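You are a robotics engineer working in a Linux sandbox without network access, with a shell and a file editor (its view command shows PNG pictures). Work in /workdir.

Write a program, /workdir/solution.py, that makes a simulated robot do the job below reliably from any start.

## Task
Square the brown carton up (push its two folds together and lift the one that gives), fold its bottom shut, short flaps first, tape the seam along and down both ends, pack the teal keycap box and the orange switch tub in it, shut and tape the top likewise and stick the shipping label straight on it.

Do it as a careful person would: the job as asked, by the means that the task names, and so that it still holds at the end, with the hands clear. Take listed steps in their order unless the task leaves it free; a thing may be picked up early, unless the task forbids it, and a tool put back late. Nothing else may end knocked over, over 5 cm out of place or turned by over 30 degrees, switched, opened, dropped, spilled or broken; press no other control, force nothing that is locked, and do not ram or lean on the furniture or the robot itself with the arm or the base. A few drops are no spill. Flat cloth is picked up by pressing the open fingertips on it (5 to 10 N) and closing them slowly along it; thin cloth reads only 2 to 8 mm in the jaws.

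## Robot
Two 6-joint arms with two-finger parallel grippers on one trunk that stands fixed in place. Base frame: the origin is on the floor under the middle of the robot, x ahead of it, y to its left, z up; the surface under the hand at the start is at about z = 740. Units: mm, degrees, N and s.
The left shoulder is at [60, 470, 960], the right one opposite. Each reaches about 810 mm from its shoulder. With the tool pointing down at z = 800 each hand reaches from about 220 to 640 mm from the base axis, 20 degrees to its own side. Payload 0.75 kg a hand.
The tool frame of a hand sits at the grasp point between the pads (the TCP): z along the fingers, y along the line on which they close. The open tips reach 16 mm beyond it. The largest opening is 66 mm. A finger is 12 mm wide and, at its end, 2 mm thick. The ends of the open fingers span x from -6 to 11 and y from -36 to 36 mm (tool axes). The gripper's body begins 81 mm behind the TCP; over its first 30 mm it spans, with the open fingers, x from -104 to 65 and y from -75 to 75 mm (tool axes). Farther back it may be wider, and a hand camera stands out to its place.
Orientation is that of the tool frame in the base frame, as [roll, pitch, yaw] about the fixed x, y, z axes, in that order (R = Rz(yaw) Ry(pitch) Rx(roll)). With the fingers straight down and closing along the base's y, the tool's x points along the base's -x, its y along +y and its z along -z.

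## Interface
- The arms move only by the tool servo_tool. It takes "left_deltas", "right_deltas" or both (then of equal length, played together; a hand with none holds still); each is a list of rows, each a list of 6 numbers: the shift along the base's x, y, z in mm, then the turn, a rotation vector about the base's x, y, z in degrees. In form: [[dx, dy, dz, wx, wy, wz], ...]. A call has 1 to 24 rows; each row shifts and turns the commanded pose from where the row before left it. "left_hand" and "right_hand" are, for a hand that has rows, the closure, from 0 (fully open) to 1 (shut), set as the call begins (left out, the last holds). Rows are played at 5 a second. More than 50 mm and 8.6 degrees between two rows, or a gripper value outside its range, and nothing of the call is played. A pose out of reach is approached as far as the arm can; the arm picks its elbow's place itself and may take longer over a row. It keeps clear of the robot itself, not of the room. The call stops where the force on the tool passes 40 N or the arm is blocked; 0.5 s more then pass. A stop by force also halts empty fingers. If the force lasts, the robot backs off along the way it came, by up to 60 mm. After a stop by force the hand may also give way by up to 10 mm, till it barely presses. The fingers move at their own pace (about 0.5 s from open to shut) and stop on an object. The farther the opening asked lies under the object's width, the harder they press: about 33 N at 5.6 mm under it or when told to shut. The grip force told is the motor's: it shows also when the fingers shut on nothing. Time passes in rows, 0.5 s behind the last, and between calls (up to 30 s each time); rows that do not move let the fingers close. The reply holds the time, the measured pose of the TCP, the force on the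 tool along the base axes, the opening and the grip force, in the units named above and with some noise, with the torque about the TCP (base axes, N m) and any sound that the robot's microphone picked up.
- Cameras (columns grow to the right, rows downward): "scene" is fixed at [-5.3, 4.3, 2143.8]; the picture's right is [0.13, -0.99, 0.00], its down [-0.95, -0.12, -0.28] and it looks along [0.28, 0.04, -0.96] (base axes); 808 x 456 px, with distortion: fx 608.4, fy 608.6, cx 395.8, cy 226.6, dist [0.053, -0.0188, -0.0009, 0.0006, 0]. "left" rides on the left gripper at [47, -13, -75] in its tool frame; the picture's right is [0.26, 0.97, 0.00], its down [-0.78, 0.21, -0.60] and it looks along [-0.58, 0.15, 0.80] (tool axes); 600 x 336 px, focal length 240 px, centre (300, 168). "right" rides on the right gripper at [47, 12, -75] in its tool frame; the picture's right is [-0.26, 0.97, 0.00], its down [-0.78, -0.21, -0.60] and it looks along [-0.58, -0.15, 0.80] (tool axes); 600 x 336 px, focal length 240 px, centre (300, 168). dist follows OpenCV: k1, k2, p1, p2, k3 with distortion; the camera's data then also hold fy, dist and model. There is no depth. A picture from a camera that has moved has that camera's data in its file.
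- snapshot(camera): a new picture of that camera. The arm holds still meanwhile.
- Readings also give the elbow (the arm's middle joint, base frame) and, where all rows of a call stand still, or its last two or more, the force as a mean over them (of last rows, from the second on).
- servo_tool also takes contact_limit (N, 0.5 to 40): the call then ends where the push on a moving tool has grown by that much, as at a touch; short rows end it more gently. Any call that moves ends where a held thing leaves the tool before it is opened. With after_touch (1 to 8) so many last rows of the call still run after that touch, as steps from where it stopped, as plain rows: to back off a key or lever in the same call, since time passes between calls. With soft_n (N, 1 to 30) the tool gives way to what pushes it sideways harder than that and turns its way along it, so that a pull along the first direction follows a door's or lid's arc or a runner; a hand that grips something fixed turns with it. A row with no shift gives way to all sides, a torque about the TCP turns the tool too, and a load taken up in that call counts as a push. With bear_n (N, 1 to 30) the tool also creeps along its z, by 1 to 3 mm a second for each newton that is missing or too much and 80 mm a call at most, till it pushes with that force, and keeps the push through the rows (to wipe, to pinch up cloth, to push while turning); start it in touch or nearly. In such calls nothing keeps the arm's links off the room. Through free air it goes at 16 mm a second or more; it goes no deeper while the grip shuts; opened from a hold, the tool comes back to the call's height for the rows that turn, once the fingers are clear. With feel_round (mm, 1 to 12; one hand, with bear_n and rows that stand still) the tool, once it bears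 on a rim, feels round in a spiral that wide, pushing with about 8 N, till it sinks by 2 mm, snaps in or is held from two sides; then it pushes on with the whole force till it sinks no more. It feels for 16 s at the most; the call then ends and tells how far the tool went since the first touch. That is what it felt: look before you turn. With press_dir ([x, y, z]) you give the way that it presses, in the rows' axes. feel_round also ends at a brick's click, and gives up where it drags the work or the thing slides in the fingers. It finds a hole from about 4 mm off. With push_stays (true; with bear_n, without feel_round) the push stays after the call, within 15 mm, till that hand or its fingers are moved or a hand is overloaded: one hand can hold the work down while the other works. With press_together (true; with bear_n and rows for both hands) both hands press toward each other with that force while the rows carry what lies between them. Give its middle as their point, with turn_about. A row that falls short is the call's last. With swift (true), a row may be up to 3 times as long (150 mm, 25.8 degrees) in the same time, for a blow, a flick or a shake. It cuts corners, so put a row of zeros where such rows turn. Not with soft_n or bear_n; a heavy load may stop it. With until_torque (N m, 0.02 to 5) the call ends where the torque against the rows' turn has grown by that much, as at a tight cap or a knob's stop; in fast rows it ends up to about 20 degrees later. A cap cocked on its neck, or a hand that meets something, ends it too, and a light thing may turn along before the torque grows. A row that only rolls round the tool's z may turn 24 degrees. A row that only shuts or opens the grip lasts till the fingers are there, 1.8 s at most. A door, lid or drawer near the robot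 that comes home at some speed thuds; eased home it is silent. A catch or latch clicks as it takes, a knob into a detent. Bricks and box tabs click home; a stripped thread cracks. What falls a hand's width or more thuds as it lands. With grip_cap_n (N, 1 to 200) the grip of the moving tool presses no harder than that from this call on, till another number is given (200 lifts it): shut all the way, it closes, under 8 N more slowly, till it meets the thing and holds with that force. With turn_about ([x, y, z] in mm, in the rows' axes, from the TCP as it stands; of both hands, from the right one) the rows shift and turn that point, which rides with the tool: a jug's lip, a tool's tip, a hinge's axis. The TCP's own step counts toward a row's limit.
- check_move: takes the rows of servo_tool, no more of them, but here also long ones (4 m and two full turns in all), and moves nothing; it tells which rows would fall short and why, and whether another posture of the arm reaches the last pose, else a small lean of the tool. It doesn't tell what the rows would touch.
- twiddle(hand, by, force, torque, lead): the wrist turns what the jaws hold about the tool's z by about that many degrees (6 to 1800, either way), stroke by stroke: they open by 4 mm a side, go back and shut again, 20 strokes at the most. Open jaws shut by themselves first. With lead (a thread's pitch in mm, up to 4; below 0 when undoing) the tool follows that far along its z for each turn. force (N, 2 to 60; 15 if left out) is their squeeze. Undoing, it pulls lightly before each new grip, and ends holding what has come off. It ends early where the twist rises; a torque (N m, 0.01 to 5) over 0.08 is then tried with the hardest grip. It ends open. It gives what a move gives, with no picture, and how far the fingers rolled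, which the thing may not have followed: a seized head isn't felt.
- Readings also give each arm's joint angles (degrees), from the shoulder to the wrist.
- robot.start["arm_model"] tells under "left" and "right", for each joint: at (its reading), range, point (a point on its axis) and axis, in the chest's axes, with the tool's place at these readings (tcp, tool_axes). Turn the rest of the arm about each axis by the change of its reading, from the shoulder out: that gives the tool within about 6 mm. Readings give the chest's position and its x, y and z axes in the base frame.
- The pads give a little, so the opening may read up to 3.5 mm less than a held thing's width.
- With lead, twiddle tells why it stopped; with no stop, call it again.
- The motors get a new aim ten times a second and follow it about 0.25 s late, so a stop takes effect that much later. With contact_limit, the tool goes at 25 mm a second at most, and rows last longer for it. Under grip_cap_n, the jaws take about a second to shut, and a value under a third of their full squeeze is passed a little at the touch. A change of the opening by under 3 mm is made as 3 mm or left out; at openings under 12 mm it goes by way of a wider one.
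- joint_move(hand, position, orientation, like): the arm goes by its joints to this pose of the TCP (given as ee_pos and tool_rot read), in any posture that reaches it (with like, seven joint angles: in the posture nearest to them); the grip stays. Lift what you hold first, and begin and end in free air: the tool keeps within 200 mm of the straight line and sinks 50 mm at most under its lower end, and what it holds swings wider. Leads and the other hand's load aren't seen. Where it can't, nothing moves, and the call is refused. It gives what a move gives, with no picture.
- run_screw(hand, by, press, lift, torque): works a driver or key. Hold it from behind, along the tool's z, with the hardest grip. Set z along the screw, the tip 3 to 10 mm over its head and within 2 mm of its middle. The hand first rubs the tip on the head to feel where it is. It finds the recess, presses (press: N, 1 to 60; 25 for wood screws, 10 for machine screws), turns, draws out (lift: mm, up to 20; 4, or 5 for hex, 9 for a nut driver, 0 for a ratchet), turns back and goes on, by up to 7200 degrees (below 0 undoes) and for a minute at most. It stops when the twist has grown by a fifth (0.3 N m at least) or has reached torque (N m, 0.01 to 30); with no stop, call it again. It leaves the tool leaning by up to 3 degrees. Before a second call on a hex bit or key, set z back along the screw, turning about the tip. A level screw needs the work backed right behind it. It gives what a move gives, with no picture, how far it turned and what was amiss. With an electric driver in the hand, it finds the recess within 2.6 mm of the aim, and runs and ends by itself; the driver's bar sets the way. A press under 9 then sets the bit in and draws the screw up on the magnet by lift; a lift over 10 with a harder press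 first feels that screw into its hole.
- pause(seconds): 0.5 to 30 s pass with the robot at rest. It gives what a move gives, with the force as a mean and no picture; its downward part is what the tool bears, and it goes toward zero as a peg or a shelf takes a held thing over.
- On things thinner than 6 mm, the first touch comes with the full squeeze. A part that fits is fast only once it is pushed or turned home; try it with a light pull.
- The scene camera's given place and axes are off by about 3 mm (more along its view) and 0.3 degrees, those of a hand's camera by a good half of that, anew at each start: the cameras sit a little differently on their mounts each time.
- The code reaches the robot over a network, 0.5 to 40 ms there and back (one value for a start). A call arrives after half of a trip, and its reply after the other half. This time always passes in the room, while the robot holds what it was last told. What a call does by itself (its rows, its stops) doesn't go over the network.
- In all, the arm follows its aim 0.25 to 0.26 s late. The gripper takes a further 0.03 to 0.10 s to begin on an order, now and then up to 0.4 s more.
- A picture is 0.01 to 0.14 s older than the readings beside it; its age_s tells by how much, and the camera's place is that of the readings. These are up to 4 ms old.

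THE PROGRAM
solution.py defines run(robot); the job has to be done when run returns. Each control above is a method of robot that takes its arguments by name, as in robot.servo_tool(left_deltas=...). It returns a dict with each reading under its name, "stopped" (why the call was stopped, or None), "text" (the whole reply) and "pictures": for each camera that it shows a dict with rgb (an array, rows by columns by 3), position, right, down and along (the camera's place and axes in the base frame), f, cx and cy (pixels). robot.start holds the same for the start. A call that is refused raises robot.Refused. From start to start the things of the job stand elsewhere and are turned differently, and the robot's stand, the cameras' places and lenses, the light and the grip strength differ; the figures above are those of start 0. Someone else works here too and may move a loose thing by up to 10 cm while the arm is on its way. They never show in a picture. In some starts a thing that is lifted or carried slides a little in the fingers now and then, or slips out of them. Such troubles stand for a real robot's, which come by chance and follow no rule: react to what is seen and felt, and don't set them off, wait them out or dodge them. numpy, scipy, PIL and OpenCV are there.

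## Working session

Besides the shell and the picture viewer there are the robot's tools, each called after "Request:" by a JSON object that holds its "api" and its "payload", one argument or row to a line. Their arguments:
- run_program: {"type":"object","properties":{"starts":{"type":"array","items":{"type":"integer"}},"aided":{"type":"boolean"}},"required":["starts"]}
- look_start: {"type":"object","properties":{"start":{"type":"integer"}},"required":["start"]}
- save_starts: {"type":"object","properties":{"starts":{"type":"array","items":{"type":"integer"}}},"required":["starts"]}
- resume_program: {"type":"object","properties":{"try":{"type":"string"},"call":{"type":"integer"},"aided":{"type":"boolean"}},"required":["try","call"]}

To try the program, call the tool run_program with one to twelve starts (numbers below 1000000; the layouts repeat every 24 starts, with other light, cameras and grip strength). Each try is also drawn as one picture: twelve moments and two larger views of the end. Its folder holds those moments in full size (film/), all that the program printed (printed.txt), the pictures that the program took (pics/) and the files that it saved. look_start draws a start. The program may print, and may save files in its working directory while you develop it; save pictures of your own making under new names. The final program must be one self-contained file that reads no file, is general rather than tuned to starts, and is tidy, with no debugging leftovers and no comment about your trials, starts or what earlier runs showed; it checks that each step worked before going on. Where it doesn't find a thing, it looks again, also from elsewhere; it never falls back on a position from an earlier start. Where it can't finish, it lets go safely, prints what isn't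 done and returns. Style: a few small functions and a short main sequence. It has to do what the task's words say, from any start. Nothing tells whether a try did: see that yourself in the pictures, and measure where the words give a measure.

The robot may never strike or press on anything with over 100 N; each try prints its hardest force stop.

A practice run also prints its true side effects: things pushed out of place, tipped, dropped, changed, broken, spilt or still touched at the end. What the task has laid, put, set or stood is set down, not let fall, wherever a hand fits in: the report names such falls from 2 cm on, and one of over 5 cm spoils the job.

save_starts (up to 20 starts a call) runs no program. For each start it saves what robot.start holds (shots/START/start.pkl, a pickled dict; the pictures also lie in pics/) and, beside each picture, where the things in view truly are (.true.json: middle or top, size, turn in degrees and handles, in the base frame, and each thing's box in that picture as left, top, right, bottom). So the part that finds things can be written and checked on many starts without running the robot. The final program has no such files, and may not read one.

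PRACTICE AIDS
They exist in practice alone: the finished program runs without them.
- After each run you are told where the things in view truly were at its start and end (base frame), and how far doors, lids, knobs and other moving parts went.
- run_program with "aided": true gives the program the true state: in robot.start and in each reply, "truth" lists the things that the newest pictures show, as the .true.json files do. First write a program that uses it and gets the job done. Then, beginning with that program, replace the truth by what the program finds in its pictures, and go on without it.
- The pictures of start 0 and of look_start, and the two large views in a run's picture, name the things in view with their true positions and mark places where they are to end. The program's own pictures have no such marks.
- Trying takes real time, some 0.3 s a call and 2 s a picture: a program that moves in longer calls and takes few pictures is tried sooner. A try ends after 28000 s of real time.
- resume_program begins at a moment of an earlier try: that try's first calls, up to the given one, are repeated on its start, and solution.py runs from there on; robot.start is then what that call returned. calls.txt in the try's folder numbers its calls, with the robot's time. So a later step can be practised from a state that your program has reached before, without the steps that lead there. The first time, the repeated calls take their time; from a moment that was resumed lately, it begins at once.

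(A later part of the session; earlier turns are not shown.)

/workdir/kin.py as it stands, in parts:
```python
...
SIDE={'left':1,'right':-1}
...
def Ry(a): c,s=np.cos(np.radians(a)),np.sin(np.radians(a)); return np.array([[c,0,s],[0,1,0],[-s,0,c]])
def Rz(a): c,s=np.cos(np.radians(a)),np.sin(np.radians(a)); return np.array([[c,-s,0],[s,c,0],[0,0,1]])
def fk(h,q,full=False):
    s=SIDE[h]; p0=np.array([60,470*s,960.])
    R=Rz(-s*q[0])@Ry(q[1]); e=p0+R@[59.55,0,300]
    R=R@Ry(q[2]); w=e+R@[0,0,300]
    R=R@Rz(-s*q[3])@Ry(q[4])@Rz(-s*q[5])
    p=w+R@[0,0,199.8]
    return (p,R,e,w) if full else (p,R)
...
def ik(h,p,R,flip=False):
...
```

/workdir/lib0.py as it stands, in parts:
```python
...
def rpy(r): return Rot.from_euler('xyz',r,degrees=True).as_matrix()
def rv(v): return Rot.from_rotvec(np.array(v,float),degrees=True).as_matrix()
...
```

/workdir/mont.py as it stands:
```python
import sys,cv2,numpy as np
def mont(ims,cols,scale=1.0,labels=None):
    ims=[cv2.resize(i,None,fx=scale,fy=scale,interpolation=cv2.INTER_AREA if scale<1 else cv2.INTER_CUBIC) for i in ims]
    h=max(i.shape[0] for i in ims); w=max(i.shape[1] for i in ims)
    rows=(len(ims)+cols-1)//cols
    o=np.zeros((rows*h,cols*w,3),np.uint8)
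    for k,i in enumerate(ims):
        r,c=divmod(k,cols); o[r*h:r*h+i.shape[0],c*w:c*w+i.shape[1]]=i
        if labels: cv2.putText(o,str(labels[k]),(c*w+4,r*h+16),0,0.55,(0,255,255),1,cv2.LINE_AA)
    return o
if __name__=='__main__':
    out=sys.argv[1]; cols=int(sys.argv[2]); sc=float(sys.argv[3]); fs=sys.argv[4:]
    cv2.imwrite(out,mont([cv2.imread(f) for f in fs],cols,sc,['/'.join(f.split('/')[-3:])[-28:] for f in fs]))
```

Request:
{"api": "run_program", "payload": {
  "starts": [0,3,13],
  "aided": true
}}

```text
start 0: the program ran to its end; ended at 150 s after 108 calls; force stops 0; side effects: none; picture: runs/005_start0/film.png
truly, at the start (base frame, mm): teal keycap box middle [318.0, -242.0, 756.0], turned 125.0 degrees; brown carton inside top [330.0, 211.0, 818.0], turned -69.0 degrees; orange switch tub middle [425.0, -81.0, 771.0], turned -147.0 degrees; shipping label middle [541.0, -128.0, 815.0], turned -92.0 degrees; brown carton left wall middle [357.0, 254.0, 748.0], turned to 2.0 degrees (shut 90.0, open 0.0); brown carton back bottom flap middle [342.0, 56.0, 751.0], turned to 0.0 degrees (shut 90.0, open 0.0); brown carton left bottom flap middle [282.0, 225.0, 748.0], turned to 0.0 degrees (shut 90.0, open 0.0); brown carton left top flap middle [431.0, 282.0, 748.0], turned to 0.0 degrees (shut 90.0, open 0.0); brown carton front bottom flap middle [289.0, 196.0, 742.0], turned to 0.0 degrees (shut 90.0, open 0.0); brown carton front top flap middle [446.0, 255.0, 742.0], turned to 0.0 degrees (shut 90.0, open 0.0); brown carton back wall middle [420.0, 85.0, 751.0], turned to 178.0 degrees (shut 90.0, open 0.0); brown carton back top flap middle [499.0, 115.0, 751.0], turned to 0.0 degrees (shut 90.0, open 0.0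); label feeder middle [574.0, -129.0, 777.0], turned -92.0 degrees; blue tape gun middle [443.0, 502.0, 769.0], turned 17.0 degrees; carton leaflet middle [741.0, 226.0, 873.0], turned -94.0 degrees
truly, at the end (base frame, mm): teal keycap box middle [318.0, -242.0, 756.0], turned 125.0 degrees; brown carton inside top [330.0, 211.0, 818.0], turned -69.0 degrees; orange switch tub middle [425.0, -81.0, 771.0], turned -147.0 degrees; shipping label middle [541.0, -128.0, 815.0], turned -92.0 degrees; sticker roll middle [316.0, -500.0, 752.0], turned 90.0 degrees; blue tape gun middle [443.0, 502.0, 769.0], turned 17.0 degrees; brown carton left wall middle [357.0, 254.0, 748.0], turned to 2.0 degrees (shut 90.0, open 0.0); brown carton left bottom flap middle [282.0, 225.0, 748.0], turned to 0.0 degrees (shut 90.0, open 0.0); brown carton left top flap middle [431.0, 282.0, 748.0], turned to 0.0 degrees (shut 90.0, open 0.0); brown carton front bottom flap middle [289.0, 196.0, 742.0], turned to 0.0 degrees (shut 90.0, open 0.0); brown carton front top flap middle [446.0, 255.0, 742.0], turned to 0.0 degrees (shut 90.0, open 0.0)
truly, parts that move: brown carton left wall turns from 90 (shut) to 0 (open) degrees: 2 at the start, 2 to 2 on the way, 2 at the end; brown carton back bottom flap turns from 90 (shut) to 0 (open) degrees: 0 at the start, 0 to 0 on the way, 0 at the end; brown carton left bottom flap turns from 90 (shut) to 0 (open) degrees: 0 at the start, 0 to 0 on the way, 0 at the end; brown carton left top flap turns from 90 (shut) to 0 (open) degrees: 0 at the start, 0 to 0 on the way, 0 at the end; brown carton front bottom flap turns from 90 (shut) to 0 (open) degrees: 0 at the start, 0 to 0 on the way, 0 at the end; brown carton front top flap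 turns from 90 (shut) to 0 (open) degrees: 0 at the start, 0 to 0 on the way, 0 at the end; brown carton back wall turns from 90 (shut) to 0 (open) degrees: 178 at the start, 178 to 178 on the way, 178 at the end; brown carton back top flap turns from 90 (shut) to 0 (open) degrees: 0 at the start, 0 to 0 on the way, 0 at the end
 51.8, 19.1, 111.1, -6.9]
right err [ 5.4 -0.7 -2.7] [-1.2 -0.1 -0.3] F [10.5, 4.8, 2.0] j [30.2, 21.5, 0.0, 70.2, 33.0, 97.2, 87.2]
right err [0.8 1.7 3.8] [-0.6 -0.3 -0.5] F [4.6, 3.6, 2.6] j [27.7, -21.0, 0.0, 121.6, 35.6, 56.8, 57.8]
right err [ 0.6 -3.8  1.9] [ 0.6  1.3 -0.3] F [-7.8, -7.4, -2.4] j [43.1, 28.1, 0.0, 68.6, -0.4, 73.7, 11.1]
right err [2.4 0.8 6.1] [ 0.8 -0.2 -0.3] F [1.9, 1.6, 1.9] j [40.7, 28.7, 0.0, 67.1, 20.6, 101.9, 23.7]
right err [-0.6 -2.9 -4.1] [-0.6 -0.2 -0.6] F [-7.6, -11.5, -3.3] j [52.1, 42.3, 0.0, 46.6, 26.8, 61.5, 64.8]
right err [0.1 1.4 0.4] [-0.8 -0.4 -0. ] F [5.2, 5.6, -1.4] j [46.0, 7.4, 0.0, 111.6, 23.4, 47.2, 65.8]
right err [ 1.1 -3.6 -7.7] [-1.8  0.  -0.7] F [0.1, -2.1, -3.9] j [55.9, 5.4, 0.0, 102.9, 8.1, 30.6, 84.0]
right err [1.7 1.  1.5] [-0.6 -0.6  0.3] F [4.5, 5.7, -1.1] j [52.4, 0.1, 0.0, 114.9, -4.7, 51.1, 98.9]
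right err [-1.2 -1.5  2.9] [ 0.6  1.3 -0.7] F [-6.9, -3.4, -0.7] j [28.5, 11.9, 0.0, 91.2, 36.1, 79.3, -13.7]
right err [ 2.3 -1.1 -0.2] [ 0.3  1.1 -0.1] F [5.1, 4.6, -0.1] j [42.6, 9.3, 0.0, 98.0, 28.6, 65.2, 3.6]
right err [-0.4 -3.3 -3.2] [-0.7 -0.2 -0.6] F [-5.5, -8.9, -0.4] j [51.1, 31.3, 0.0, 72.3, 23.3, 51.5, 72.9]
right err [ 2.2 -0.5 -6. ] [-0.6  0.2 -1.5] F [-9.9, -13.6, -2.3] j [54.0, 53.0, 0.0, 35.6, 29.9, 60.9, 60.2]
right err [  2.4   1.2 -10.7] [ 0.   1.5 -0.9] F [0.2, -0.7, -2.2] j [35.0, 44.2, 0.0, 35.8, 27.1, 99.0, 31.9]
right err [  2.6   1.1 -11.4] [-0.3  1.1 -0.3] F [-1.9, 0.1, -4.8] j [23.2, 38.1, 0.0, 40.1, 23.3, 105.8, 54.9]
right err [ 2.   0.4 -3.5] [ 0.1  1.6 -0.7] F [10.1, 6.7, 0.9] j [38.5, 29.6, 0.0, 63.9, 3.7, 104.0, 4.8]
right err [-0.1 -4.  -3.3] [-0.8 -0.3  0.1] F [-5.4, -10.7, -1.3] j [59.4, 40.2, 0.0, 60.1, 2.2, 45.3, 82.4]
right err [ 0.9  4.4 -0.6] [ 0.1  2.1 -0.4] F [7.7, 7.1, 1.8] j [38.8, 14.5, 0.0, 75.8, 14.2, 100.0, -29.4]
right err [1.5 0.1 0.8] [-0.3 -0.  -0.7] F [6.2, 1.7, -1.2] j [29.1, -2.2, 0.0, 127.3, 61.5, 26.4, 19.3]
right err [-1.  -1.3  1.1] [ 0.3  0.8 -1.1] F [-6.6, -3.6, -0.8] j [28.0, 8.7, 0.0, 94.3, 37.7, 78.2, 10.7]
right err [2.4 0.4 4.2] [ 0.   2.2 -0.5] F [4.7, 4.3, 2.5] j [43.4, -9.9, 0.0, 109.6, -6.8, 78.3, -43.5]
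right err [-2.2  1.5  1.1] [-0.6 -0.2  0.2] F [-15.3, -7.0, -2.4] j [27.2, 50.2, 0.0, 36.8, 26.7, 111.4, 75.6]
left err [ 0.8 -1.3  0.4] [-0.7 -0.2  0.2] F [-0.2, -0.4, 0.2] j [-0.4, -31.9, 0.0, 115.3, 0.7, 96.4, -0.1]
right err [ 4.   1.5 10. ] [ 1.1 -0.2  0.2] F [4.6, 0.9, 2.7] j [-0.6, -31.0, 0.0, 113.0, 1.1, 97.9, -0.7]

start 3: the program ran to its end; ended at 150 s after 108 calls; force stops 0; side effects: none; picture: runs/005_start3/film.png
truly, at the start (base frame, mm): teal keycap box middle [319.0, -69.0, 756.0], turned -81.0 degrees; brown carton inside top [390.0, 281.0, 818.0], turned -114.0 degrees; orange switch tub middle [424.0, -154.0, 771.0], turned -77.0 degrees; shipping label middle [599.0, 20.0, 815.0], turned -110.0 degrees; brown carton left bottom flap middle [366.0, 325.0, 748.0], turned to 0.0 degrees (shut 90.0, open 0.0); brown carton left wall middle [439.0, 292.0, 748.0], turned to 2.0 degrees (shut 90.0, open 0.0); brown carton front bottom flap middle [350.0, 299.0, 742.0], turned to 0.0 degrees (shut 90.0, open 0.0); brown carton left top flap middle [512.0, 260.0, 748.0], turned to 0.0 degrees (shut 90.0, open 0.0); blue tape gun middle [448.0, 527.0, 769.0], turned 15.0 degrees; brown carton front top flap middle [503.0, 231.0, 742.0], turned to 0.0 degrees (shut 90.0, open 0.0); brown carton right wall middle [353.0, 100.0, 744.0], turned to 2.0 degrees (shut 90.0, open 0.0); brown carton back bottom flap middle [289.0, 162.0, 751.0], turned to 0.0 degrees (shut 90.0, open 0.0); brown carton back wall middle [366.0, 128.0, 751.0], turned to 178.0 degrees (shut 90.0, open 0.0); brown carton back top flap middle [442.0, 94.0, 751.0], turned to 0.0 degrees (shut 90.0, open 0.0); label feeder middle [630.0, 9.0, 777.0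], turned -110.0 degrees
truly, at the end (base frame, mm): teal keycap box middle [319.0, -69.0, 756.0], turned -81.0 degrees; brown carton inside top [390.0, 281.0, 818.0], turned -114.0 degrees; orange switch tub middle [424.0, -154.0, 771.0], turned -77.0 degrees; shipping label middle [599.0, 20.0, 815.0], turned -110.0 degrees; sticker roll middle [366.0, -500.0, 752.0], turned 90.0 degrees; brown carton left bottom flap middle [366.0, 325.0, 748.0], turned to 0.0 degrees (shut 90.0, open 0.0); blue tape gun middle [448.0, 527.0, 769.0], turned 15.0 degrees; brown carton front bottom flap middle [350.0, 299.0, 742.0], turned to 0.0 degrees (shut 90.0, open 0.0); brown carton left wall middle [439.0, 292.0, 748.0], turned to 2.0 degrees (shut 90.0, open 0.0)
truly, parts that move: brown carton left bottom flap turns from 90 (shut) to 0 (open) degrees: 0 at the start, 0 to 0 on the way, 0 at the end; brown carton left wall turns from 90 (shut) to 0 (open) degrees: 2 at the start, 2 to 2 on the way, 2 at the end; brown carton front bottom flap turns from 90 (shut) to 0 (open) degrees: 0 at the start, 0 to 0 on the way, 0 at the end; brown carton left top flap turns from 90 (shut) to 0 (open) degrees: 0 at the start, 0 to 0 on the way, 0 at the end; brown carton front top flap turns from 90 (shut) to 0 (open) degrees: 0 at the start, 0 to 0 on the way, 0 at the end; brown carton right wall turns from 90 (shut) to 0 (open) degrees: 2 at the start, 2 to 2 on the way, 2 at the end; brown carton back bottom flap turns from 90 (shut) to 0 (open) degrees: 0 at the start, 0 to 0 on the way, 0 at the end; brown carton back wall turns from 90 (shut) to 0 (open) degrees: 178 at the start, 178 to 178 on the way, 178 at the end
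9.3, 111.1, -6.8]
right err [ 5.2 -1.7 -3. ] [-1.1 -0.4 -0.5] F [10.1, 4.7, 2.5] j [30.1, 21.1, 0.0, 70.8, 33.1, 96.8, 87.0]
right err [-0.5  1.9  5.5] [-0.3 -0.2 -0.4] F [4.9, 3.2, 2.6] j [27.6, -21.3, 0.0, 121.6, 35.9, 57.2, 57.7]
right err [-1.1 -5.9  1.4] [ 0.7  1.4 -0.1] F [-7.0, -7.4, -2.8] j [43.1, 27.7, 0.0, 69.4, -0.3, 73.5, 11.0]
right err [ 3.2 -0.1  5.7] [ 0.6 -0.2 -0.1] F [1.3, 1.1, 2.1] j [40.6, 28.9, 0.0, 67.0, 20.4, 102.1, 23.5]
right err [-1.7 -3.1 -3.2] [-0.4 -0.1 -0.3] F [-8.8, -10.4, -2.5] j [52.1, 42.1, 0.0, 46.9, 27.2, 61.5, 64.5]
right err [-0.8 -3.5 -0.8] [-0.5  0.1 -0. ] F [5.2, 5.8, -1.1] j [45.3, 6.9, 0.0, 112.6, 24.5, 47.3, 64.3]
right err [-0.6 -4.5 -4.9] [-1.2  0.2 -0.5] F [0.2, -2.1, -1.8] j [55.8, 4.9, 0.0, 103.2, 9.1, 30.6, 83.2]
right err [ 0.8 -1.7  2.9] [-0.4 -0.5  0.3] F [4.0, 5.2, -0.7] j [52.1, -0.6, 0.0, 115.5, -4.4, 51.1, 98.5]
right err [-3.2 -1.5  2.5] [ 0.6  1.3 -0.3] F [-7.4, -2.2, -2.6] j [28.6, 11.7, 0.0, 91.5, 36.0, 79.3, -14.1]
right err [ 1.3 -1.3 -1.5] [ 0.2  1.3 -0.1] F [6.8, 4.5, 0.8] j [42.6, 9.4, 0.0, 98.2, 28.6, 65.3, 3.6]
right err [ 1.7 -4.7 -0.4] [-0.4 -0.4 -0.3] F [-5.9, -8.0, -0.7] j [50.8, 31.0, 0.0, 72.2, 23.6, 51.8, 72.4]
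right err [ 4.8 -4.2 -2.9] [-0.7 -0.  -1.1] F [-9.9, -13.6, -1.2] j [53.6, 52.5, 0.0, 35.9, 30.1, 61.4, 59.5]
right err [ -0.8  -1.1 -12.1] [-0.3  2.1 -0.7] F [-1.6, -0.9, -4.3] j [34.9, 43.5, 0.0, 37.4, 27.2, 98.9, 31.8]
right err [  1.3  -1.3 -10.9] [-0.3  1.3 -0.1] F [1.1, 0.1, -2.7] j [23.0, 37.7, 0.0, 40.9, 23.5, 105.8, 54.5]
right err [ 1.  -1.6 -3.7] [ 0.2  1.8 -0.8] F [9.9, 7.6, 1.4] j [38.3, 29.1, 0.0, 64.7, 3.9, 103.7, 4.7]
right err [-1.1 -4.6 -4.1] [-0.7 -0.1 -0.1] F [-4.7, -10.1, -0.6] j [59.4, 40.0, 0.0, 60.8, 2.3, 44.8, 82.7]
right err [ 1.7  1.8 -0.8] [-0.1  2.2 -0.2] F [7.2, 6.0, 2.2] j [38.6, 14.5, 0.0, 75.9, 14.0, 100.2, -29.8]
right err [ 1.2 -1.7  1.5] [-0.1  0.  -0.5] F [6.2, 2.5, -0.3] j [28.6, -2.4, 0.0, 127.4, 61.9, 26.9, 18.6]
right err [ 1.1 -3.8  2.5] [ 0.6  0.9 -1.1] F [-5.6, -3.6, -0.7] j [27.3, 8.8, 0.0, 94.0, 38.0, 78.7, 10.3]
right err [ 1.2 -0.1  4.4] [-0.3  2.1 -0.6] F [4.2, 3.9, 2.2] j [43.7, -10.0, 0.0, 109.7, -7.1, 78.5, -43.2]
right err [-1.8  0.3  2. ] [-0.2 -0.3  0.4] F [-14.3, -7.6, -2.5] j [27.0, 49.8, 0.0, 37.4, 26.9, 111.2, 75.0]
left err [-0.2 -0.1  4.7] [-0.3 -0.3  0.5] F [0.2, 0.6, -0.1] j [-0.2, -32.1, 0.0, 114.7, 0.3, 97.1, 0.2]
right err [0.6 4.9 8.4] [1.2 0.1 0.2] F [3.9, 0.8, 3.2] j [0.2, -31.5, 0.0, 113.7, 1.2, 98.0, 0.2]

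start 13: the program ran to its end; ended at 149 s after 108 calls; force stops 0; side effects: none; picture: runs/005_start13/film.png
truly, at the start (base frame, mm): teal keycap box middle [337.0, -137.0, 756.0], turned -83.0 degrees; brown carton inside top [373.0, 253.0, 818.0], turned -117.0 degrees; orange switch tub middle [558.0, 171.0, 771.0], turned 93.0 degrees; shipping label middle [427.0, -118.0, 815.0], turned -75.0 degrees; brown carton back top flap middle [416.0, 64.0, 751.0], turned to 0.0 degrees (shut 90.0, open 0.0); brown carton back wall middle [341.0, 102.0, 751.0], turned to 178.0 degrees (shut 90.0, open 0.0); label feeder middle [459.0, -110.0, 777.0], turned -75.0 degrees; brown carton back bottom flap middle [266.0, 139.0, 751.0], turned to 0.0 degrees (shut 90.0, open 0.0); brown carton front top flap middle [483.0, 198.0, 742.0], turned to 0.0 degrees (shut 90.0, open 0.0); brown carton left bottom flap middle [350.0, 298.0, 748.0], turned to 0.0 degrees (shut 90.0, open 0.0); blue tape gun middle [426.0, 514.0, 769.0], turned 10.0 degrees; brown carton left wall middle [422.0, 262.0, 748.0], turned to 2.0 degrees (shut 90.0, open 0.0); brown carton front bottom flap middle [333.0, 273.0, 742.0], turned to 0.0 degrees (shut 90.0, open 0.0); brown carton left top flap middle [493.0, 227.0, 748.0], turned to 0.0 degrees (shut 90.0, open 0.0)
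truly, at the end (base frame, mm): teal keycap box middle [337.0, -137.0, 756.0], turned -83.0 degrees; brown carton inside top [373.0, 253.0, 818.0], turned -117.0 degrees; orange switch tub middle [558.0, 171.0, 771.0], turned 93.0 degrees; shipping label middle [427.0, -118.0, 815.0], turned -75.0 degrees; sticker roll middle [316.0, -500.0, 752.0], turned 90.0 degrees; blue tape gun middle [426.0, 514.0, 769.0], turned 10.0 degrees; brown carton left bottom flap middle [350.0, 298.0, 748.0], turned to 0.0 degrees (shut 90.0, open 0.0); brown carton front bottom flap middle [333.0, 273.0, 742.0], turned to 0.0 degrees (shut 90.0, open 0.0); brown carton left wall middle [422.0, 262.0, 748.0], turned to 2.0 degrees (shut 90.0, open 0.0)
truly, parts that move: brown carton back top flap turns from 90 (shut) to 0 (open) degrees: 0 at the start, 0 to 0 on the way, 0 at the end; brown carton back wall turns from 90 (shut) to 0 (open) degrees: 178 at the start, 178 to 178 on the way, 178 at the end; brown carton back bottom flap turns from 90 (shut) to 0 (open) degrees: 0 at the start, 0 to 0 on the way, 0 at the end; brown carton front top flap turns from 90 (shut) to 0 (open) degrees: 0 at the start, 0 to 0 on the way, 0 at the end; brown carton left bottom flap turns from 90 (shut) to 0 (open) degrees: 0 at the start, 0 to 0 on the way, 0 at the end; brown carton left wall turns from 90 (shut) to 0 (open) degrees: 2 at the start, 2 to 2 on the way, 2 at the end; brown carton front bottom flap turns from 90 (shut) to 0 (open) degrees: 0 at the start, 0 to 0 on the way, 0 at the end; brown carton left top flap turns from 90 (shut) to 0 (open) degrees: 0 at the start, 0 to 0 on the way, 0 at the end
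, 50.3, 19.4, 111.9, -6.3]
right err [ 6.   0.5 -1.4] [-1.3 -0.3 -0.4] F [10.2, 5.3, 2.0] j [30.4, 21.6, 0.0, 69.6, 33.0, 97.4, 87.5]
right err [1.3 3.  6.7] [-0.4 -0.3 -0.5] F [5.8, 2.8, 2.3] j [27.8, -21.0, 0.0, 121.2, 35.7, 57.0, 58.1]
right err [ 0.8 -2.2  2.9] [ 0.9  1.2 -0. ] F [-7.1, -6.7, -2.0] j [43.1, 28.3, 0.0, 68.2, -0.1, 73.8, 10.9]
right err [1.5 2.4 3.2] [ 0.6 -0.1 -0.2] F [3.8, 4.1, 1.5] j [41.0, 29.1, 0.0, 67.1, 20.6, 101.7, 23.9]
right err [ 1.1 -1.3 -1.5] [-0.6 -0.  -0.5] F [-8.8, -11.3, -2.7] j [52.1, 43.2, 0.0, 44.6, 26.7, 62.7, 65.4]
right err [-1.7  2.2  2.4] [-0.6 -0.5 -0.2] F [5.1, 5.7, -2.3] j [46.3, 7.0, 0.0, 111.8, 23.3, 47.1, 66.3]
right err [ 0.5 -1.4 -5.4] [-1.2 -0.  -0.6] F [-0.4, -1.7, -2.6] j [56.0, 5.4, 0.0, 102.7, 8.4, 30.5, 83.8]
right err [-0.3  2.1  5.6] [-0.7 -0.9  0.4] F [4.2, 4.8, -0.4] j [52.9, -0.5, 0.0, 114.8, -5.1, 51.7, 99.4]
right err [-1.5  0.1  4.5] [ 0.7  1.3 -0.6] F [-7.3, -4.1, -2.1] j [28.7, 12.0, 0.0, 90.8, 36.2, 79.5, -13.5]
right err [3.2 1.5 1.6] [0.4 1.1 0.1] F [6.3, 5.1, 0.0] j [42.7, 9.6, 0.0, 97.2, 28.6, 65.6, 3.7]
right err [ 2.4 -1.6 -0.6] [-0.6 -0.3 -0.5] F [-6.0, -8.5, -0.4] j [51.0, 31.7, 0.0, 71.1, 23.2, 52.3, 73.0]
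right err [ 2.6 -1.4 -2.5] [-0.4 -0.  -1.3] F [-9.0, -13.8, -1.8] j [54.0, 52.4, 0.0, 36.0, 30.0, 60.8, 59.9]
right err [  2.3   1.1 -11.8] [-0.1  1.7 -0.8] F [-0.6, -0.8, -3.8] j [35.0, 44.6, 0.0, 35.4, 27.2, 99.4, 32.0]
right err [  2.7   2.9 -11.6] [-0.3  1.3 -0. ] F [1.0, 0.0, -3.7] j [23.4, 38.9, 0.0, 38.8, 23.5, 106.5, 55.1]
right err [ 3.5  1.9 -1.1] [ 0.1  1.9 -0.8] F [10.8, 7.7, 1.1] j [38.4, 30.2, 0.0, 62.4, 3.9, 105.0, 4.9]
right err [-0.8 -1.3 -2.8] [-0.6 -0.4  0.1] F [-6.0, -10.6, -0.6] j [59.6, 40.5, 0.0, 59.6, 2.1, 45.2, 82.7]
right err [ 2.5  4.7 -0.9] [ 0.3  2.4 -0.4] F [8.5, 6.8, 1.8] j [38.6, 14.9, 0.0, 75.4, 14.4, 100.1, -29.6]
right err [1.3 0.6 0.8] [-0.1 -0.1 -0.5] F [6.4, 2.5, -1.2] j [29.1, -2.2, 0.0, 127.3, 62.2, 26.4, 18.6]
right err [ 0.1 -1.   2.6] [ 0.6  0.6 -1.3] F [-7.0, -2.9, -1.7] j [27.8, 8.6, 0.0, 94.2, 38.0, 78.0, 10.7]
right err [2.8 1.9 5.6] [ 0.   2.3 -0.3] F [5.3, 4.9, 1.5] j [43.6, -9.7, 0.0, 109.2, -6.7, 78.6, -43.6]
right err [-2.2  2.1  3.8] [-0.2 -0.5  0.2] F [-13.8, -6.8, -1.6] j [27.2, 49.6, 0.0, 37.5, 26.9, 110.9, 75.4]
left err [-0.5  0.1 -0.1] [-0.2 -0.1  0.3] F [0.4, 0.9, -1.2] j [-0.3, -32.1, 0.0, 115.6, 0.3, 96.4, 0.0]
right err [ 4.4  3.5 10.4] [ 1.3 -0.1  0.2] F [4.8, 1.1, 3.5] j [-0.3, -30.9, 0.0, 112.8, 1.3, 98.0, -0.4]
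```

```bash
cd /workdir; ls runs/005_start0; cat > boxfit.py <<'E'
from kin import *; from lib0 import *
from scipy.optimize import least_squares
import itertools
def corners(t):
    s=np.array(t['size'])/2
    return np.array([Rz(t['yaw'])@(s*c)+t['centre'] for c in itertools.product([-1,1],repeat=3)])
def camRP(P): return np.stack([P['right'],P['down'],P['along']],1),np.array(P['position'])
def proj(X,R,p,P):
    c=(X-p)@R; return c[:,:2]/c[:,2:]*P['f']+[P['cx'],P['cy']],c[:,2]
if __name__=='__main__':
  log=pickle.load(open('runs/005_start0/log.pkl','rb'))
  for c,r in log[1:5]+log[30:34]:
    P=r['pictures'][c]; R,p=camRP(P); print(c)
    for t in r['truth']:
        if 'size' in t and 'centre' in t and 'box' in t:
            uv,z=proj(corners(t),R,p,P); print('  ',t['name'],t['box'],(np.r_[uv.min(0),uv.max(0)]-t['box']).round())
E
python3 boxfit.py
```

```text
calls.txt
film
film.png
log.pkl
pics
printed.txt
solution.py
left
left
left
left
right
right
right
right
```

```bash
cd /workdir; python3 - <<'E'
import pickle
log=pickle.load(open('runs/005_start0/log.pkl','rb'))
print(log[2][1]['truth'][:3]); print(log[2][1]['pictures'].keys(), log[2][1]['pictures']['left'].keys())
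E
ls runs/005_start0/pics | head -12;  python3 mont.py v/a.png 4 0.75 $(ls runs/005_start3/pics/*.png | grep -v 000_ | awk 'NR%4==2')
```

```text
[{'name': 'brown carton', 'centre': [367.0, 225.0, 742.0], 'size': [210.0, 91.0, 4.0], 'yaw': -69.0, 'tilt': 0, 'foot_top_z': [740.0, 743.0]}, {'name': 'teal keycap box', 'centre': [318.0, -242.0, 756.0], 'size': [130.0, 50.0, 32.0], 'yaw': 125.0, 'tilt': 0, 'foot_top_z': [740.0, 772.0]}, {'name': 'brown carton inside', 'top': [330.0, 211.0, 818.0], 'size': [198.0, 138.0], 'yaw': -69.0}]
dict_keys(['left']) dict_keys(['position', 'right', 'down', 'along', 'f', 'cx', 'cy', 'age_s', 'rgb'])
000_left.json
000_left.png
000_right.json
000_right.png
000_scene.json
000_scene.png
002_scene.json
002_scene.png
004_left.json
004_left.png
007_left.json
007_left.png
```

View /workdir/v/a.png

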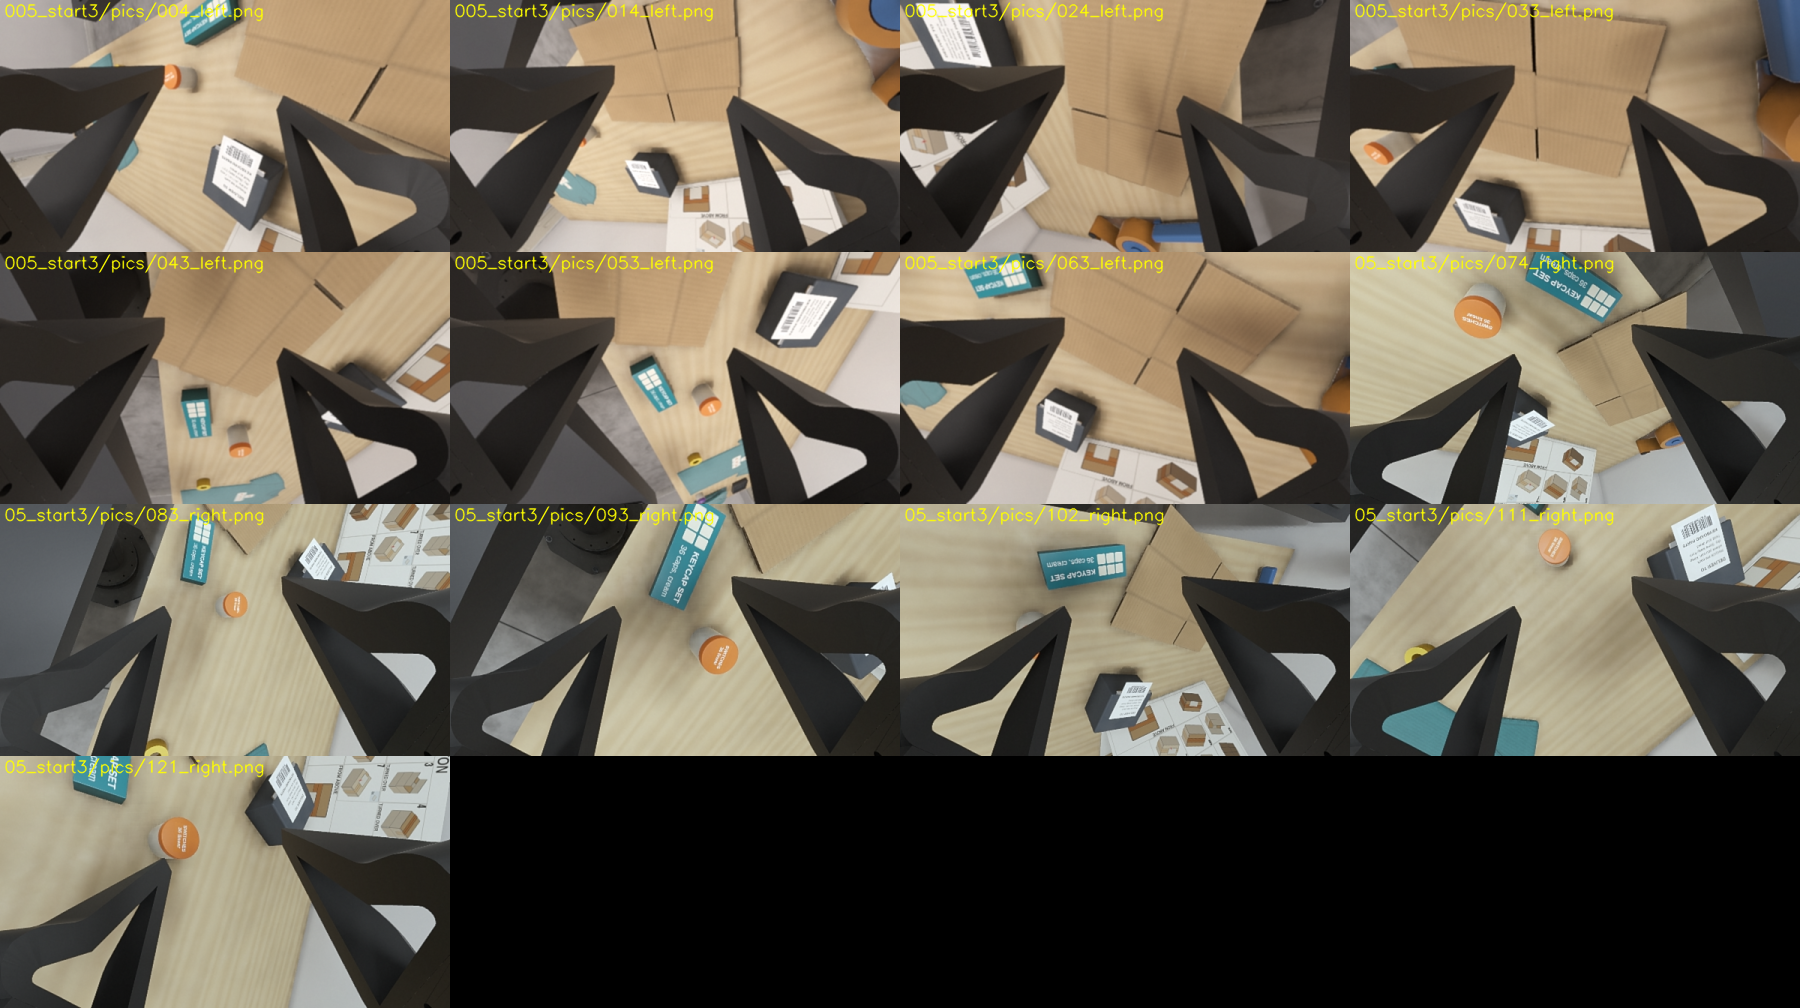

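```bash
cd /workdir; cat > ba0.py <<'E'
from kin import *; from lib0 import *
from boxfit import camRP,proj
from scipy.optimize import least_squares
import sys,itertools
def fingermask(log,h):
    ims=np.array([r['pictures'][c]['rgb'].max(2) for c,r in log if c==h])
    m=(np.percentile(ims,85,axis=0)<95).astype(np.uint8)
    return 1-cv2.dilate(m,np.ones((9,9),np.uint8))
def rays(P,uv):
    R,p=camRP(P)
    if 'dist' in P:
        K=np.array([[P['f'],0,P['cx']],[0,P['fy'],P['cy']],[0,0,1]])
        n=cv2.undistortPoints(np.array(uv,float).reshape(-1,1,2),K,np.array(P['dist'])).reshape(-1,2)
    else: n=(np.array(uv,float)-[P['cx'],P['cy']])/P['f']
    return np.c_[n,np.ones(len(n))]
def project(P,X):
    R,p=camRP(P); c=(X-p)@R; z=np.maximum(c[...,2],1e-3); x=c[...,0]/z; y=c[...,1]/z
    if 'dist' in P:
        k1,k2,p1,p2,k3=P['dist']; r=np.minimum(x*x+y*y,2); g=1+k1*r+k2*r*r+k3*r**3
        x,y=x*g+2*p1*x*y+p2*(r+2*x*x),y*g+p1*(r+2*y*y)+2*p2*x*y
    return np.stack([x*P['f']+P['cx'],y*P.get('fy',P['f'])+P['cy']],-1)
def feats(P,mask,res=0.8):
    xs=np.arange(200,850,res); ys=np.arange(-450,650,res)
    X=np.stack(list(np.meshgrid(xs,ys))+[np.full((len(ys),len(xs)),770.)],-1)
    uv=project(P,X).astype(np.float32)
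    g=cv2.cvtColor(P['rgb'],cv2.COLOR_RGB2GRAY)
    im=cv2.remap(g,uv[...,0],uv[...,1],cv2.INTER_CUBIC); m=cv2.remap(mask,uv[...,0],uv[...,1],cv2.INTER_NEAREST)
    m=cv2.erode(m,np.ones((9,9),np.uint8))
    sift=cv2.SIFT_create(contrastThreshold=0.015)
    kp=sift.detect(im,m)
    seen=set();k2=[]
    for k in kp:
        if k.pt not in seen: seen.add(k.pt); k.angle=0; k2.append(k)
    kp,d=sift.compute(im,k2)
    if d is None: return np.zeros((0,2)),np.zeros((0,2)),np.zeros((0,128),np.float32)
    xy=np.array([k.pt for k in kp])*res+[200,-450]-0.25*res
    return project(P,np.c_[xy,np.full(len(xy),770.)]),xy,d
def match(log):
    M={h:fingermask(log,h) for h in SIDE}; M['scene']=np.ones((456,808),np.uint8)
    F=[feats(r['pictures'][c],M[c]) for c,r in log]; out=[]
    for i,j in itertools.combinations(range(len(log)),2):
        a,b=F[i],F[j]
        if len(a[0])<2 or len(b[0])<2: continue
        mm=cv2.BFMatcher().knnMatch(a[2],b[2],k=2)
        for m,n in mm:
            if m.distance<0.7*n.distance and m.distance<220 and np.linalg.norm(a[1][m.queryIdx]-b[1][m.trainIdx])<120:
                out.append((i,j,*a[0][m.queryIdx],*b[0][m.trainIdx]))
    return np.array(out)
if __name__=='__main__':
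    for s in sys.argv[1:]:
        log=pickle.load(open(f'runs/005_start{s}/log.pkl','rb'))
        m=match(log); np.save(f'm{s}.npy',m); print(len(m),np.bincount(m[:,:2].astype(int).ravel()))
E
time python3 ba0.py 0 3 13
```

```text
19728 [1614  639  374 1169  785  420  925  221  610  301  165  393  506  330
  814  242  294  475  600  529  133  394  324  218  296  549  179 1489
  769  922  449 1380  181  986 1064 1138  831  527 1308  946 1192 1300
  827  514 1237 1352 1503  615 1020 1319 1516  980  592]
29427 [1397 1046  490  705  744  477  727  198  445  914  233  341  844  578
 1163  180  269  540  815  885  270 1356 1131  445  279 1178  200 2176
 1655 2298 1105 2647 1082 1951  914 1847 1204 1200 1972  391 2412 2341
  900  628 1252 1165 2475 1050 2265 1443 2594 1487  550]
40969 [1923 1717  887 1821 1519  953 1556  361 1660  405  351  792  604  666
 1767  619  875 1524 1422 2358  330 1547 1527  473  624 1606  368 2273
 2392 2265 2270 2785  700 1843 1099 2213  973 2134 1734 2240 2463 2069
 1505  709 2209 1946 2219  892 2531 2918 3078 1849 2374]
real	1m31.451s
user	1m58.295s
sys	0m4.563s
```

```bash
cd /workdir; cat > ba1.py <<'E'
from ba0 import *
from scipy.sparse import lil_matrix
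np.set_printoptions(suppress=True,linewidth=200,precision=2)
def grav(h,q):
    # gravity torque shape on each joint (arbitrary masses), N m
    s=SIDE[h]; p,R,e,w=fk(h,q,True); p0=np.array([60,470*s,960.])
    R0=Rz(-s*q[0]); R2=R0@Ry(q[1]+q[2]); R3=R2@Rz(-s*q[3])
    ax=[[0,0,-s],R0[:,1],R0[:,1],-s*R2[:,2],R3[:,1],-s*R[:,2]]; pt=[p0,p0,e,w,w,w]
    ms=[(0.8,(p0+e)/2,1),(0.75,(e+w)/2,2),(0.9,w+R[:,2]*100,5)]
    return np.array([sum(np.cross(c-pt[j],[0,0,-9.81e-3*m])@ax[j] for m,c,k in ms if k>=j) for j in range(6)])
def load(s):
    log=pickle.load(open(f'runs/005_start{s}/log.pkl','rb')); m=np.load(f'm{s}.npy')
    I,J=m[:,0].astype(int),m[:,1].astype(int); a=np.zeros((len(m),3)); b=a.copy()
    for k,(c,r) in enumerate(log):
        P=r['pictures'][c]
        if (I==k).any(): a[I==k]=rays(P,m[I==k,2:4])
        if (J==k).any(): b[J==k]=rays(P,m[J==k,4:6])
    a/=np.linalg.norm(a,axis=1)[:,None]; b/=np.linalg.norm(b,axis=1)[:,None]
    return log,I,J,a,b
def epi(R,p,I,J,a,b):
    A=np.einsum('nij,nj->ni',R[I],a); B=np.einsum('nij,nj->ni',R[J],b); t=p[J]-p[I]
    n1=np.cross(t,A); n2=np.cross(t,B)
    return 240*(n1*B).sum(1)/np.sqrt((n1**2).sum(1)+(n2**2).sum(1))
def tri(R,p,I,J,a,b):
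    A=np.einsum('nij,nj->ni',R[I],a); B=np.einsum('nij,nj->ni',R[J],b); t=p[J]-p[I]
    c=(A*B).sum(1); s=((t*A).sum(1)-c*(t*B).sum(1))/(1-c*c); return p[I]+A*s[:,None],np.degrees(np.arccos(c))
if __name__=='__main__':
  for s in sys.argv[1:]:
    log,I,J,a,b=load(s); N=len(log)
    R0=np.array([camRP(r['pictures'][c])[0] for c,r in log]); p0=np.array([camRP(r['pictures'][c])[1] for c,r in log])
    T=[None if c=='scene' else (np.array(r[c+'_ee_pos']),rpy(r[c+'_tool_rot'])) for c,r in log]
    Q=[None if c=='scene' else ik(c,*T[k]) for k,(c,r) in enumerate(log)]
    G=[None if c=='scene' else grav(c,Q[k]) for k,(c,r) in enumerate(log)]
    def poses(x):
        R=R0.copy();p=p0.copy(); R[0]=rv(x[48:51])@R0[0]; p[0]=p0[0]+x[51:54]
        for k,(c,r) in enumerate(log):
            if c=='scene': continue
            y=x[:24] if c=='left' else x[24:48]
            tp,tR=fk(c,Q[k]+y[:6]+y[6:12]*G[k]+y[12:18]*np.tanh(G[k]/0.05))
            R[k]=tR@rv(y[18:21])@T[k][1].T@R0[k]; p[k]=tp+tR@(T[k][1].T@(p0[k]-T[k][0])+y[21:24])
        return R,p
    sig=np.r_[np.tile([3]*6+[1]*6+[1]*6+[.17]*3+[1.5]*3,2),[.2]*3,[3]*3]
    sel=np.random.default_rng(0).permutation(len(I))[:8000]
    x=np.zeros(54)
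    for sc in (20,5,1.0,0.5):
        def f(x):
            e=epi(*poses(x),I[sel],J[sel],a[sel],b[sel]); return np.r_[np.sign(e)*np.sqrt(np.log1p((e/sc)**2)),x/sig]
        x=least_squares(f,x,max_nfev=12).x
    R,p=poses(x); e=epi(R,p,I,J,a,b); print('start',s,'med',np.median(abs(e)),(abs(e)<1.5).mean())
    for y in (x[:24],x[24:48]): print(' off',y[:6],'flex',y[6:12],'play',y[12:18],'cam',y[18:])
    print(' scene',x[48:])
    # free poses
    R1,p1=R,p; ok=np.where(abs(e)<4)[0]; ok=np.random.default_rng(0).permutation(ok)[:12000]
    def free(z): z=z.reshape(-1,6); return Rot.from_rotvec(z[:,:3],degrees=True).as_matrix()@R1,p1+z[:,3:]
    def g(z):
        e=epi(*free(z),I[ok],J[ok],a[ok],b[ok]); return np.r_[np.sign(e)*np.sqrt(np.log1p((e/.5)**2)),z/np.tile([1,1,1,4,4,4],N)]
    S=lil_matrix((len(ok)+6*N,6*N))
    for d in range(6): S[np.arange(len(ok)),I[ok]*6+d]=1; S[np.arange(len(ok)),J[ok]*6+d]=1
    S[len(ok)+np.arange(6*N),np.arange(6*N)]=1
    z=least_squares(g,np.zeros(6*N),jac_sparsity=S,max_nfev=30,x_scale=np.tile([1,1,1,4,4,4],N)).x
    R,p=free(z); e=epi(R,p,I,J,a,b); print(' free med',np.median(abs(e)),'rms resid',z.reshape(-1,6).std(0))
    X,ang=tri(R,p,I,J,a,b); k=(abs(e)<.7)&(ang>20); hst,ed=np.histogram(X[k,2],np.arange(730,830,2)); print(' z hist',dict((int(e),int(h)) for e,h in zip(ed,hst) if h>hst.max()/6))
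    for h in SIDE:
        E=[]
        for k,(c,r) in enumerate(log):
            if c==h:
                dR=R[k]@R0[k].T; E.append(np.r_[p[k]+dR@(T[k][0]-p0[k])-T[k][0],Rot.from_matrix(dR).as_rotvec(degrees=True)])
        print(' ',h,'tcp err mean',np.mean(E,0),'std',np.std(E,0))
    pickle.dump((R,p,x),open(f'ba{s}.pkl','wb'))
E
time python3 ba1.py 0 3 13
```

```text
Traceback (most recent call last):
  File "/workdir/ba1.py", line 31, in <module>
    T=[None if c=='scene' else (np.array(r[c+'_ee_pos']),rpy(r[c+'_tool_rot'])) for c,r in log]
                                         ~^^^^^^^^^^^^^
KeyError: 'left_ee_pos'

real	0m0.769s
user	0m0.734s
sys	0m0.143s
```

```bash
cd /workdir; python3 - <<'E'
import re
s=open('ba1.py').read()
s=s.replace("""    T=[None if c=='scene' else (np.array(r[c+'_ee_pos']),rpy(r[c+'_tool_rot'])) for c,r in log]
""","""    st=pickle.load(open(f'shots/{s}/start.pkl','rb'))
    def tool(c,k):
        Rc,pc=camRP(st['pictures'][c]); dR=R0[k]@Rc.T; u,_,vt=np.linalg.svd(dR); dR=u@vt
        return p0[k]+dR@(st[c+'_ee_pos']-pc),dR@rpy(st[c+'_tool_rot'])
    T=[None if c=='scene' else tool(c,k) for k,(c,r) in enumerate(log)]
""")
open('ba1.py','w').write(s)
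E
time python3 ba1.py 0 3 13
```

```text
start 0 med 0.21835910144186288 0.8461070559610706
 off [-0.75 -0.65  0.36  0.74  1.84  0.09] flex [-0.    0.02 -0.07  0.1   0.07 -0.  ] play [-0.   -0.07  0.04 -0.04 -0.03 -0.  ] cam [ 0.02 -0.22  0.01  0.07 -1.09  0.06]
 off [ 0.13  0.07 -1.18  0.82  1.81  2.06] flex [ 0.   -0.02  0.06 -0.04 -0.07 -0.  ] play [-0.    0.01 -0.13  0.03  0.    0.  ] cam [ 0.01  0.27  0.   -1.25  0.24  1.88]
 scene [ 0.05  0.14  0.56 -2.38  1.51  4.65]
 free med 0.1823320156764391 rms resid [0.18 0.19 0.07 0.92 0.92 0.88]
 z hist {756: 447, 758: 372, 776: 1194, 806: 829, 808: 1632, 820: 489, 822: 1724}
  left tcp err mean [-3.31  5.08  4.41 -0.03  1.13  0.71] std [2.98 3.22 1.84 0.76 0.31 0.51]
  right tcp err mean [-3.21  2.6   4.62  0.27  1.86 -1.18] std [1.26 1.89 1.18 0.57 0.48 0.58]
start 3 med 0.1695630067469717 0.8596187175043327
 off [-0.26  0.07  0.04  1.3  -1.27 -0.85] flex [-0.    0.   -0.01  0.05 -0.1   0.  ] play [ 0.    0.01  0.    0.01  0.01 -0.  ] cam [-0.01 -0.09 -0.01 -2.26  1.93 -1.57]
 off [-0.71 -0.06 -0.18  1.19  0.11  4.37] flex [-0.    0.02  0.03  0.01 -0.13  0.  ] play [ 0.   -0.01 -0.02  0.02  0.02  0.  ] cam [ 0.08 -0.33  0.    1.2   1.53  0.46]
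 scene [ 0.15 -0.17 -0.3   3.21  2.18 -1.54]
 free med 0.14396595110813712 rms resid [0.24 0.15 0.1  0.74 1.11 1.1 ]
 z hist {752: 697, 772: 3384, 802: 963, 814: 1626, 816: 2914}
  left tcp err mean [ 4.39 -2.59  0.91 -1.56 -0.49 -0.03] std [2.62 3.1  1.79 0.51 0.77 0.38]
  right tcp err mean [ 1.87 -0.39  1.41  0.49  2.06 -4.72] std [1.66 1.13 1.43 0.87 1.01 0.42]
start 13 med 0.2365455367800832 0.7586711904122629
 off [ 0.02  0.3  -0.16  0.33 -0.19 -2.57] flex [ 0.    0.01  0.01 -0.22 -0.01 -0.  ] play [-0.    0.03 -0.02  0.01 -0.02  0.  ] cam [-0.02 -0.03 -0.    3.15  0.29 -2.29]
 off [ 0.09  0.53 -0.66 -0.86  1.12  2.95] flex [-0.   -0.02  0.09 -0.05 -0.12  0.  ] play [ 0.    0.06 -0.07  0.01  0.01 -0.  ] cam [ 0.01 -0.06  0.   -0.67  0.63 -0.16]
 scene [ 0.34  0.04 -0.43 -0.34  2.84 -3.91]
 free med 0.19439416956291497 rms resid [0.13 0.2  0.06 1.06 0.76 0.73]
 z hist {770: 4483, 772: 1729, 814: 6921}
  left tcp err mean [-1.24 -0.04  0.47 -0.28 -0.38 -2.32] std [1.94 1.98 0.94 0.69 0.68 0.22]
  right tcp err mean [ 0.17 -2.09 -2.27 -1.41  1.28 -2.1 ] std [1.05 1.16 0.91 0.75 0.65 0.46]/workdir/ba1.py:26: RuntimeWarning: invalid value encountered in arccos
  c=(A*B).sum(1); s=((t*A).sum(1)-c*(t*B).sum(1))/(1-c*c); return p[I]+A*s[:,None],np.degrees(np.arccos(c))

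real	1m8.369s
user	1m24.523s
sys	0m0.364s
```

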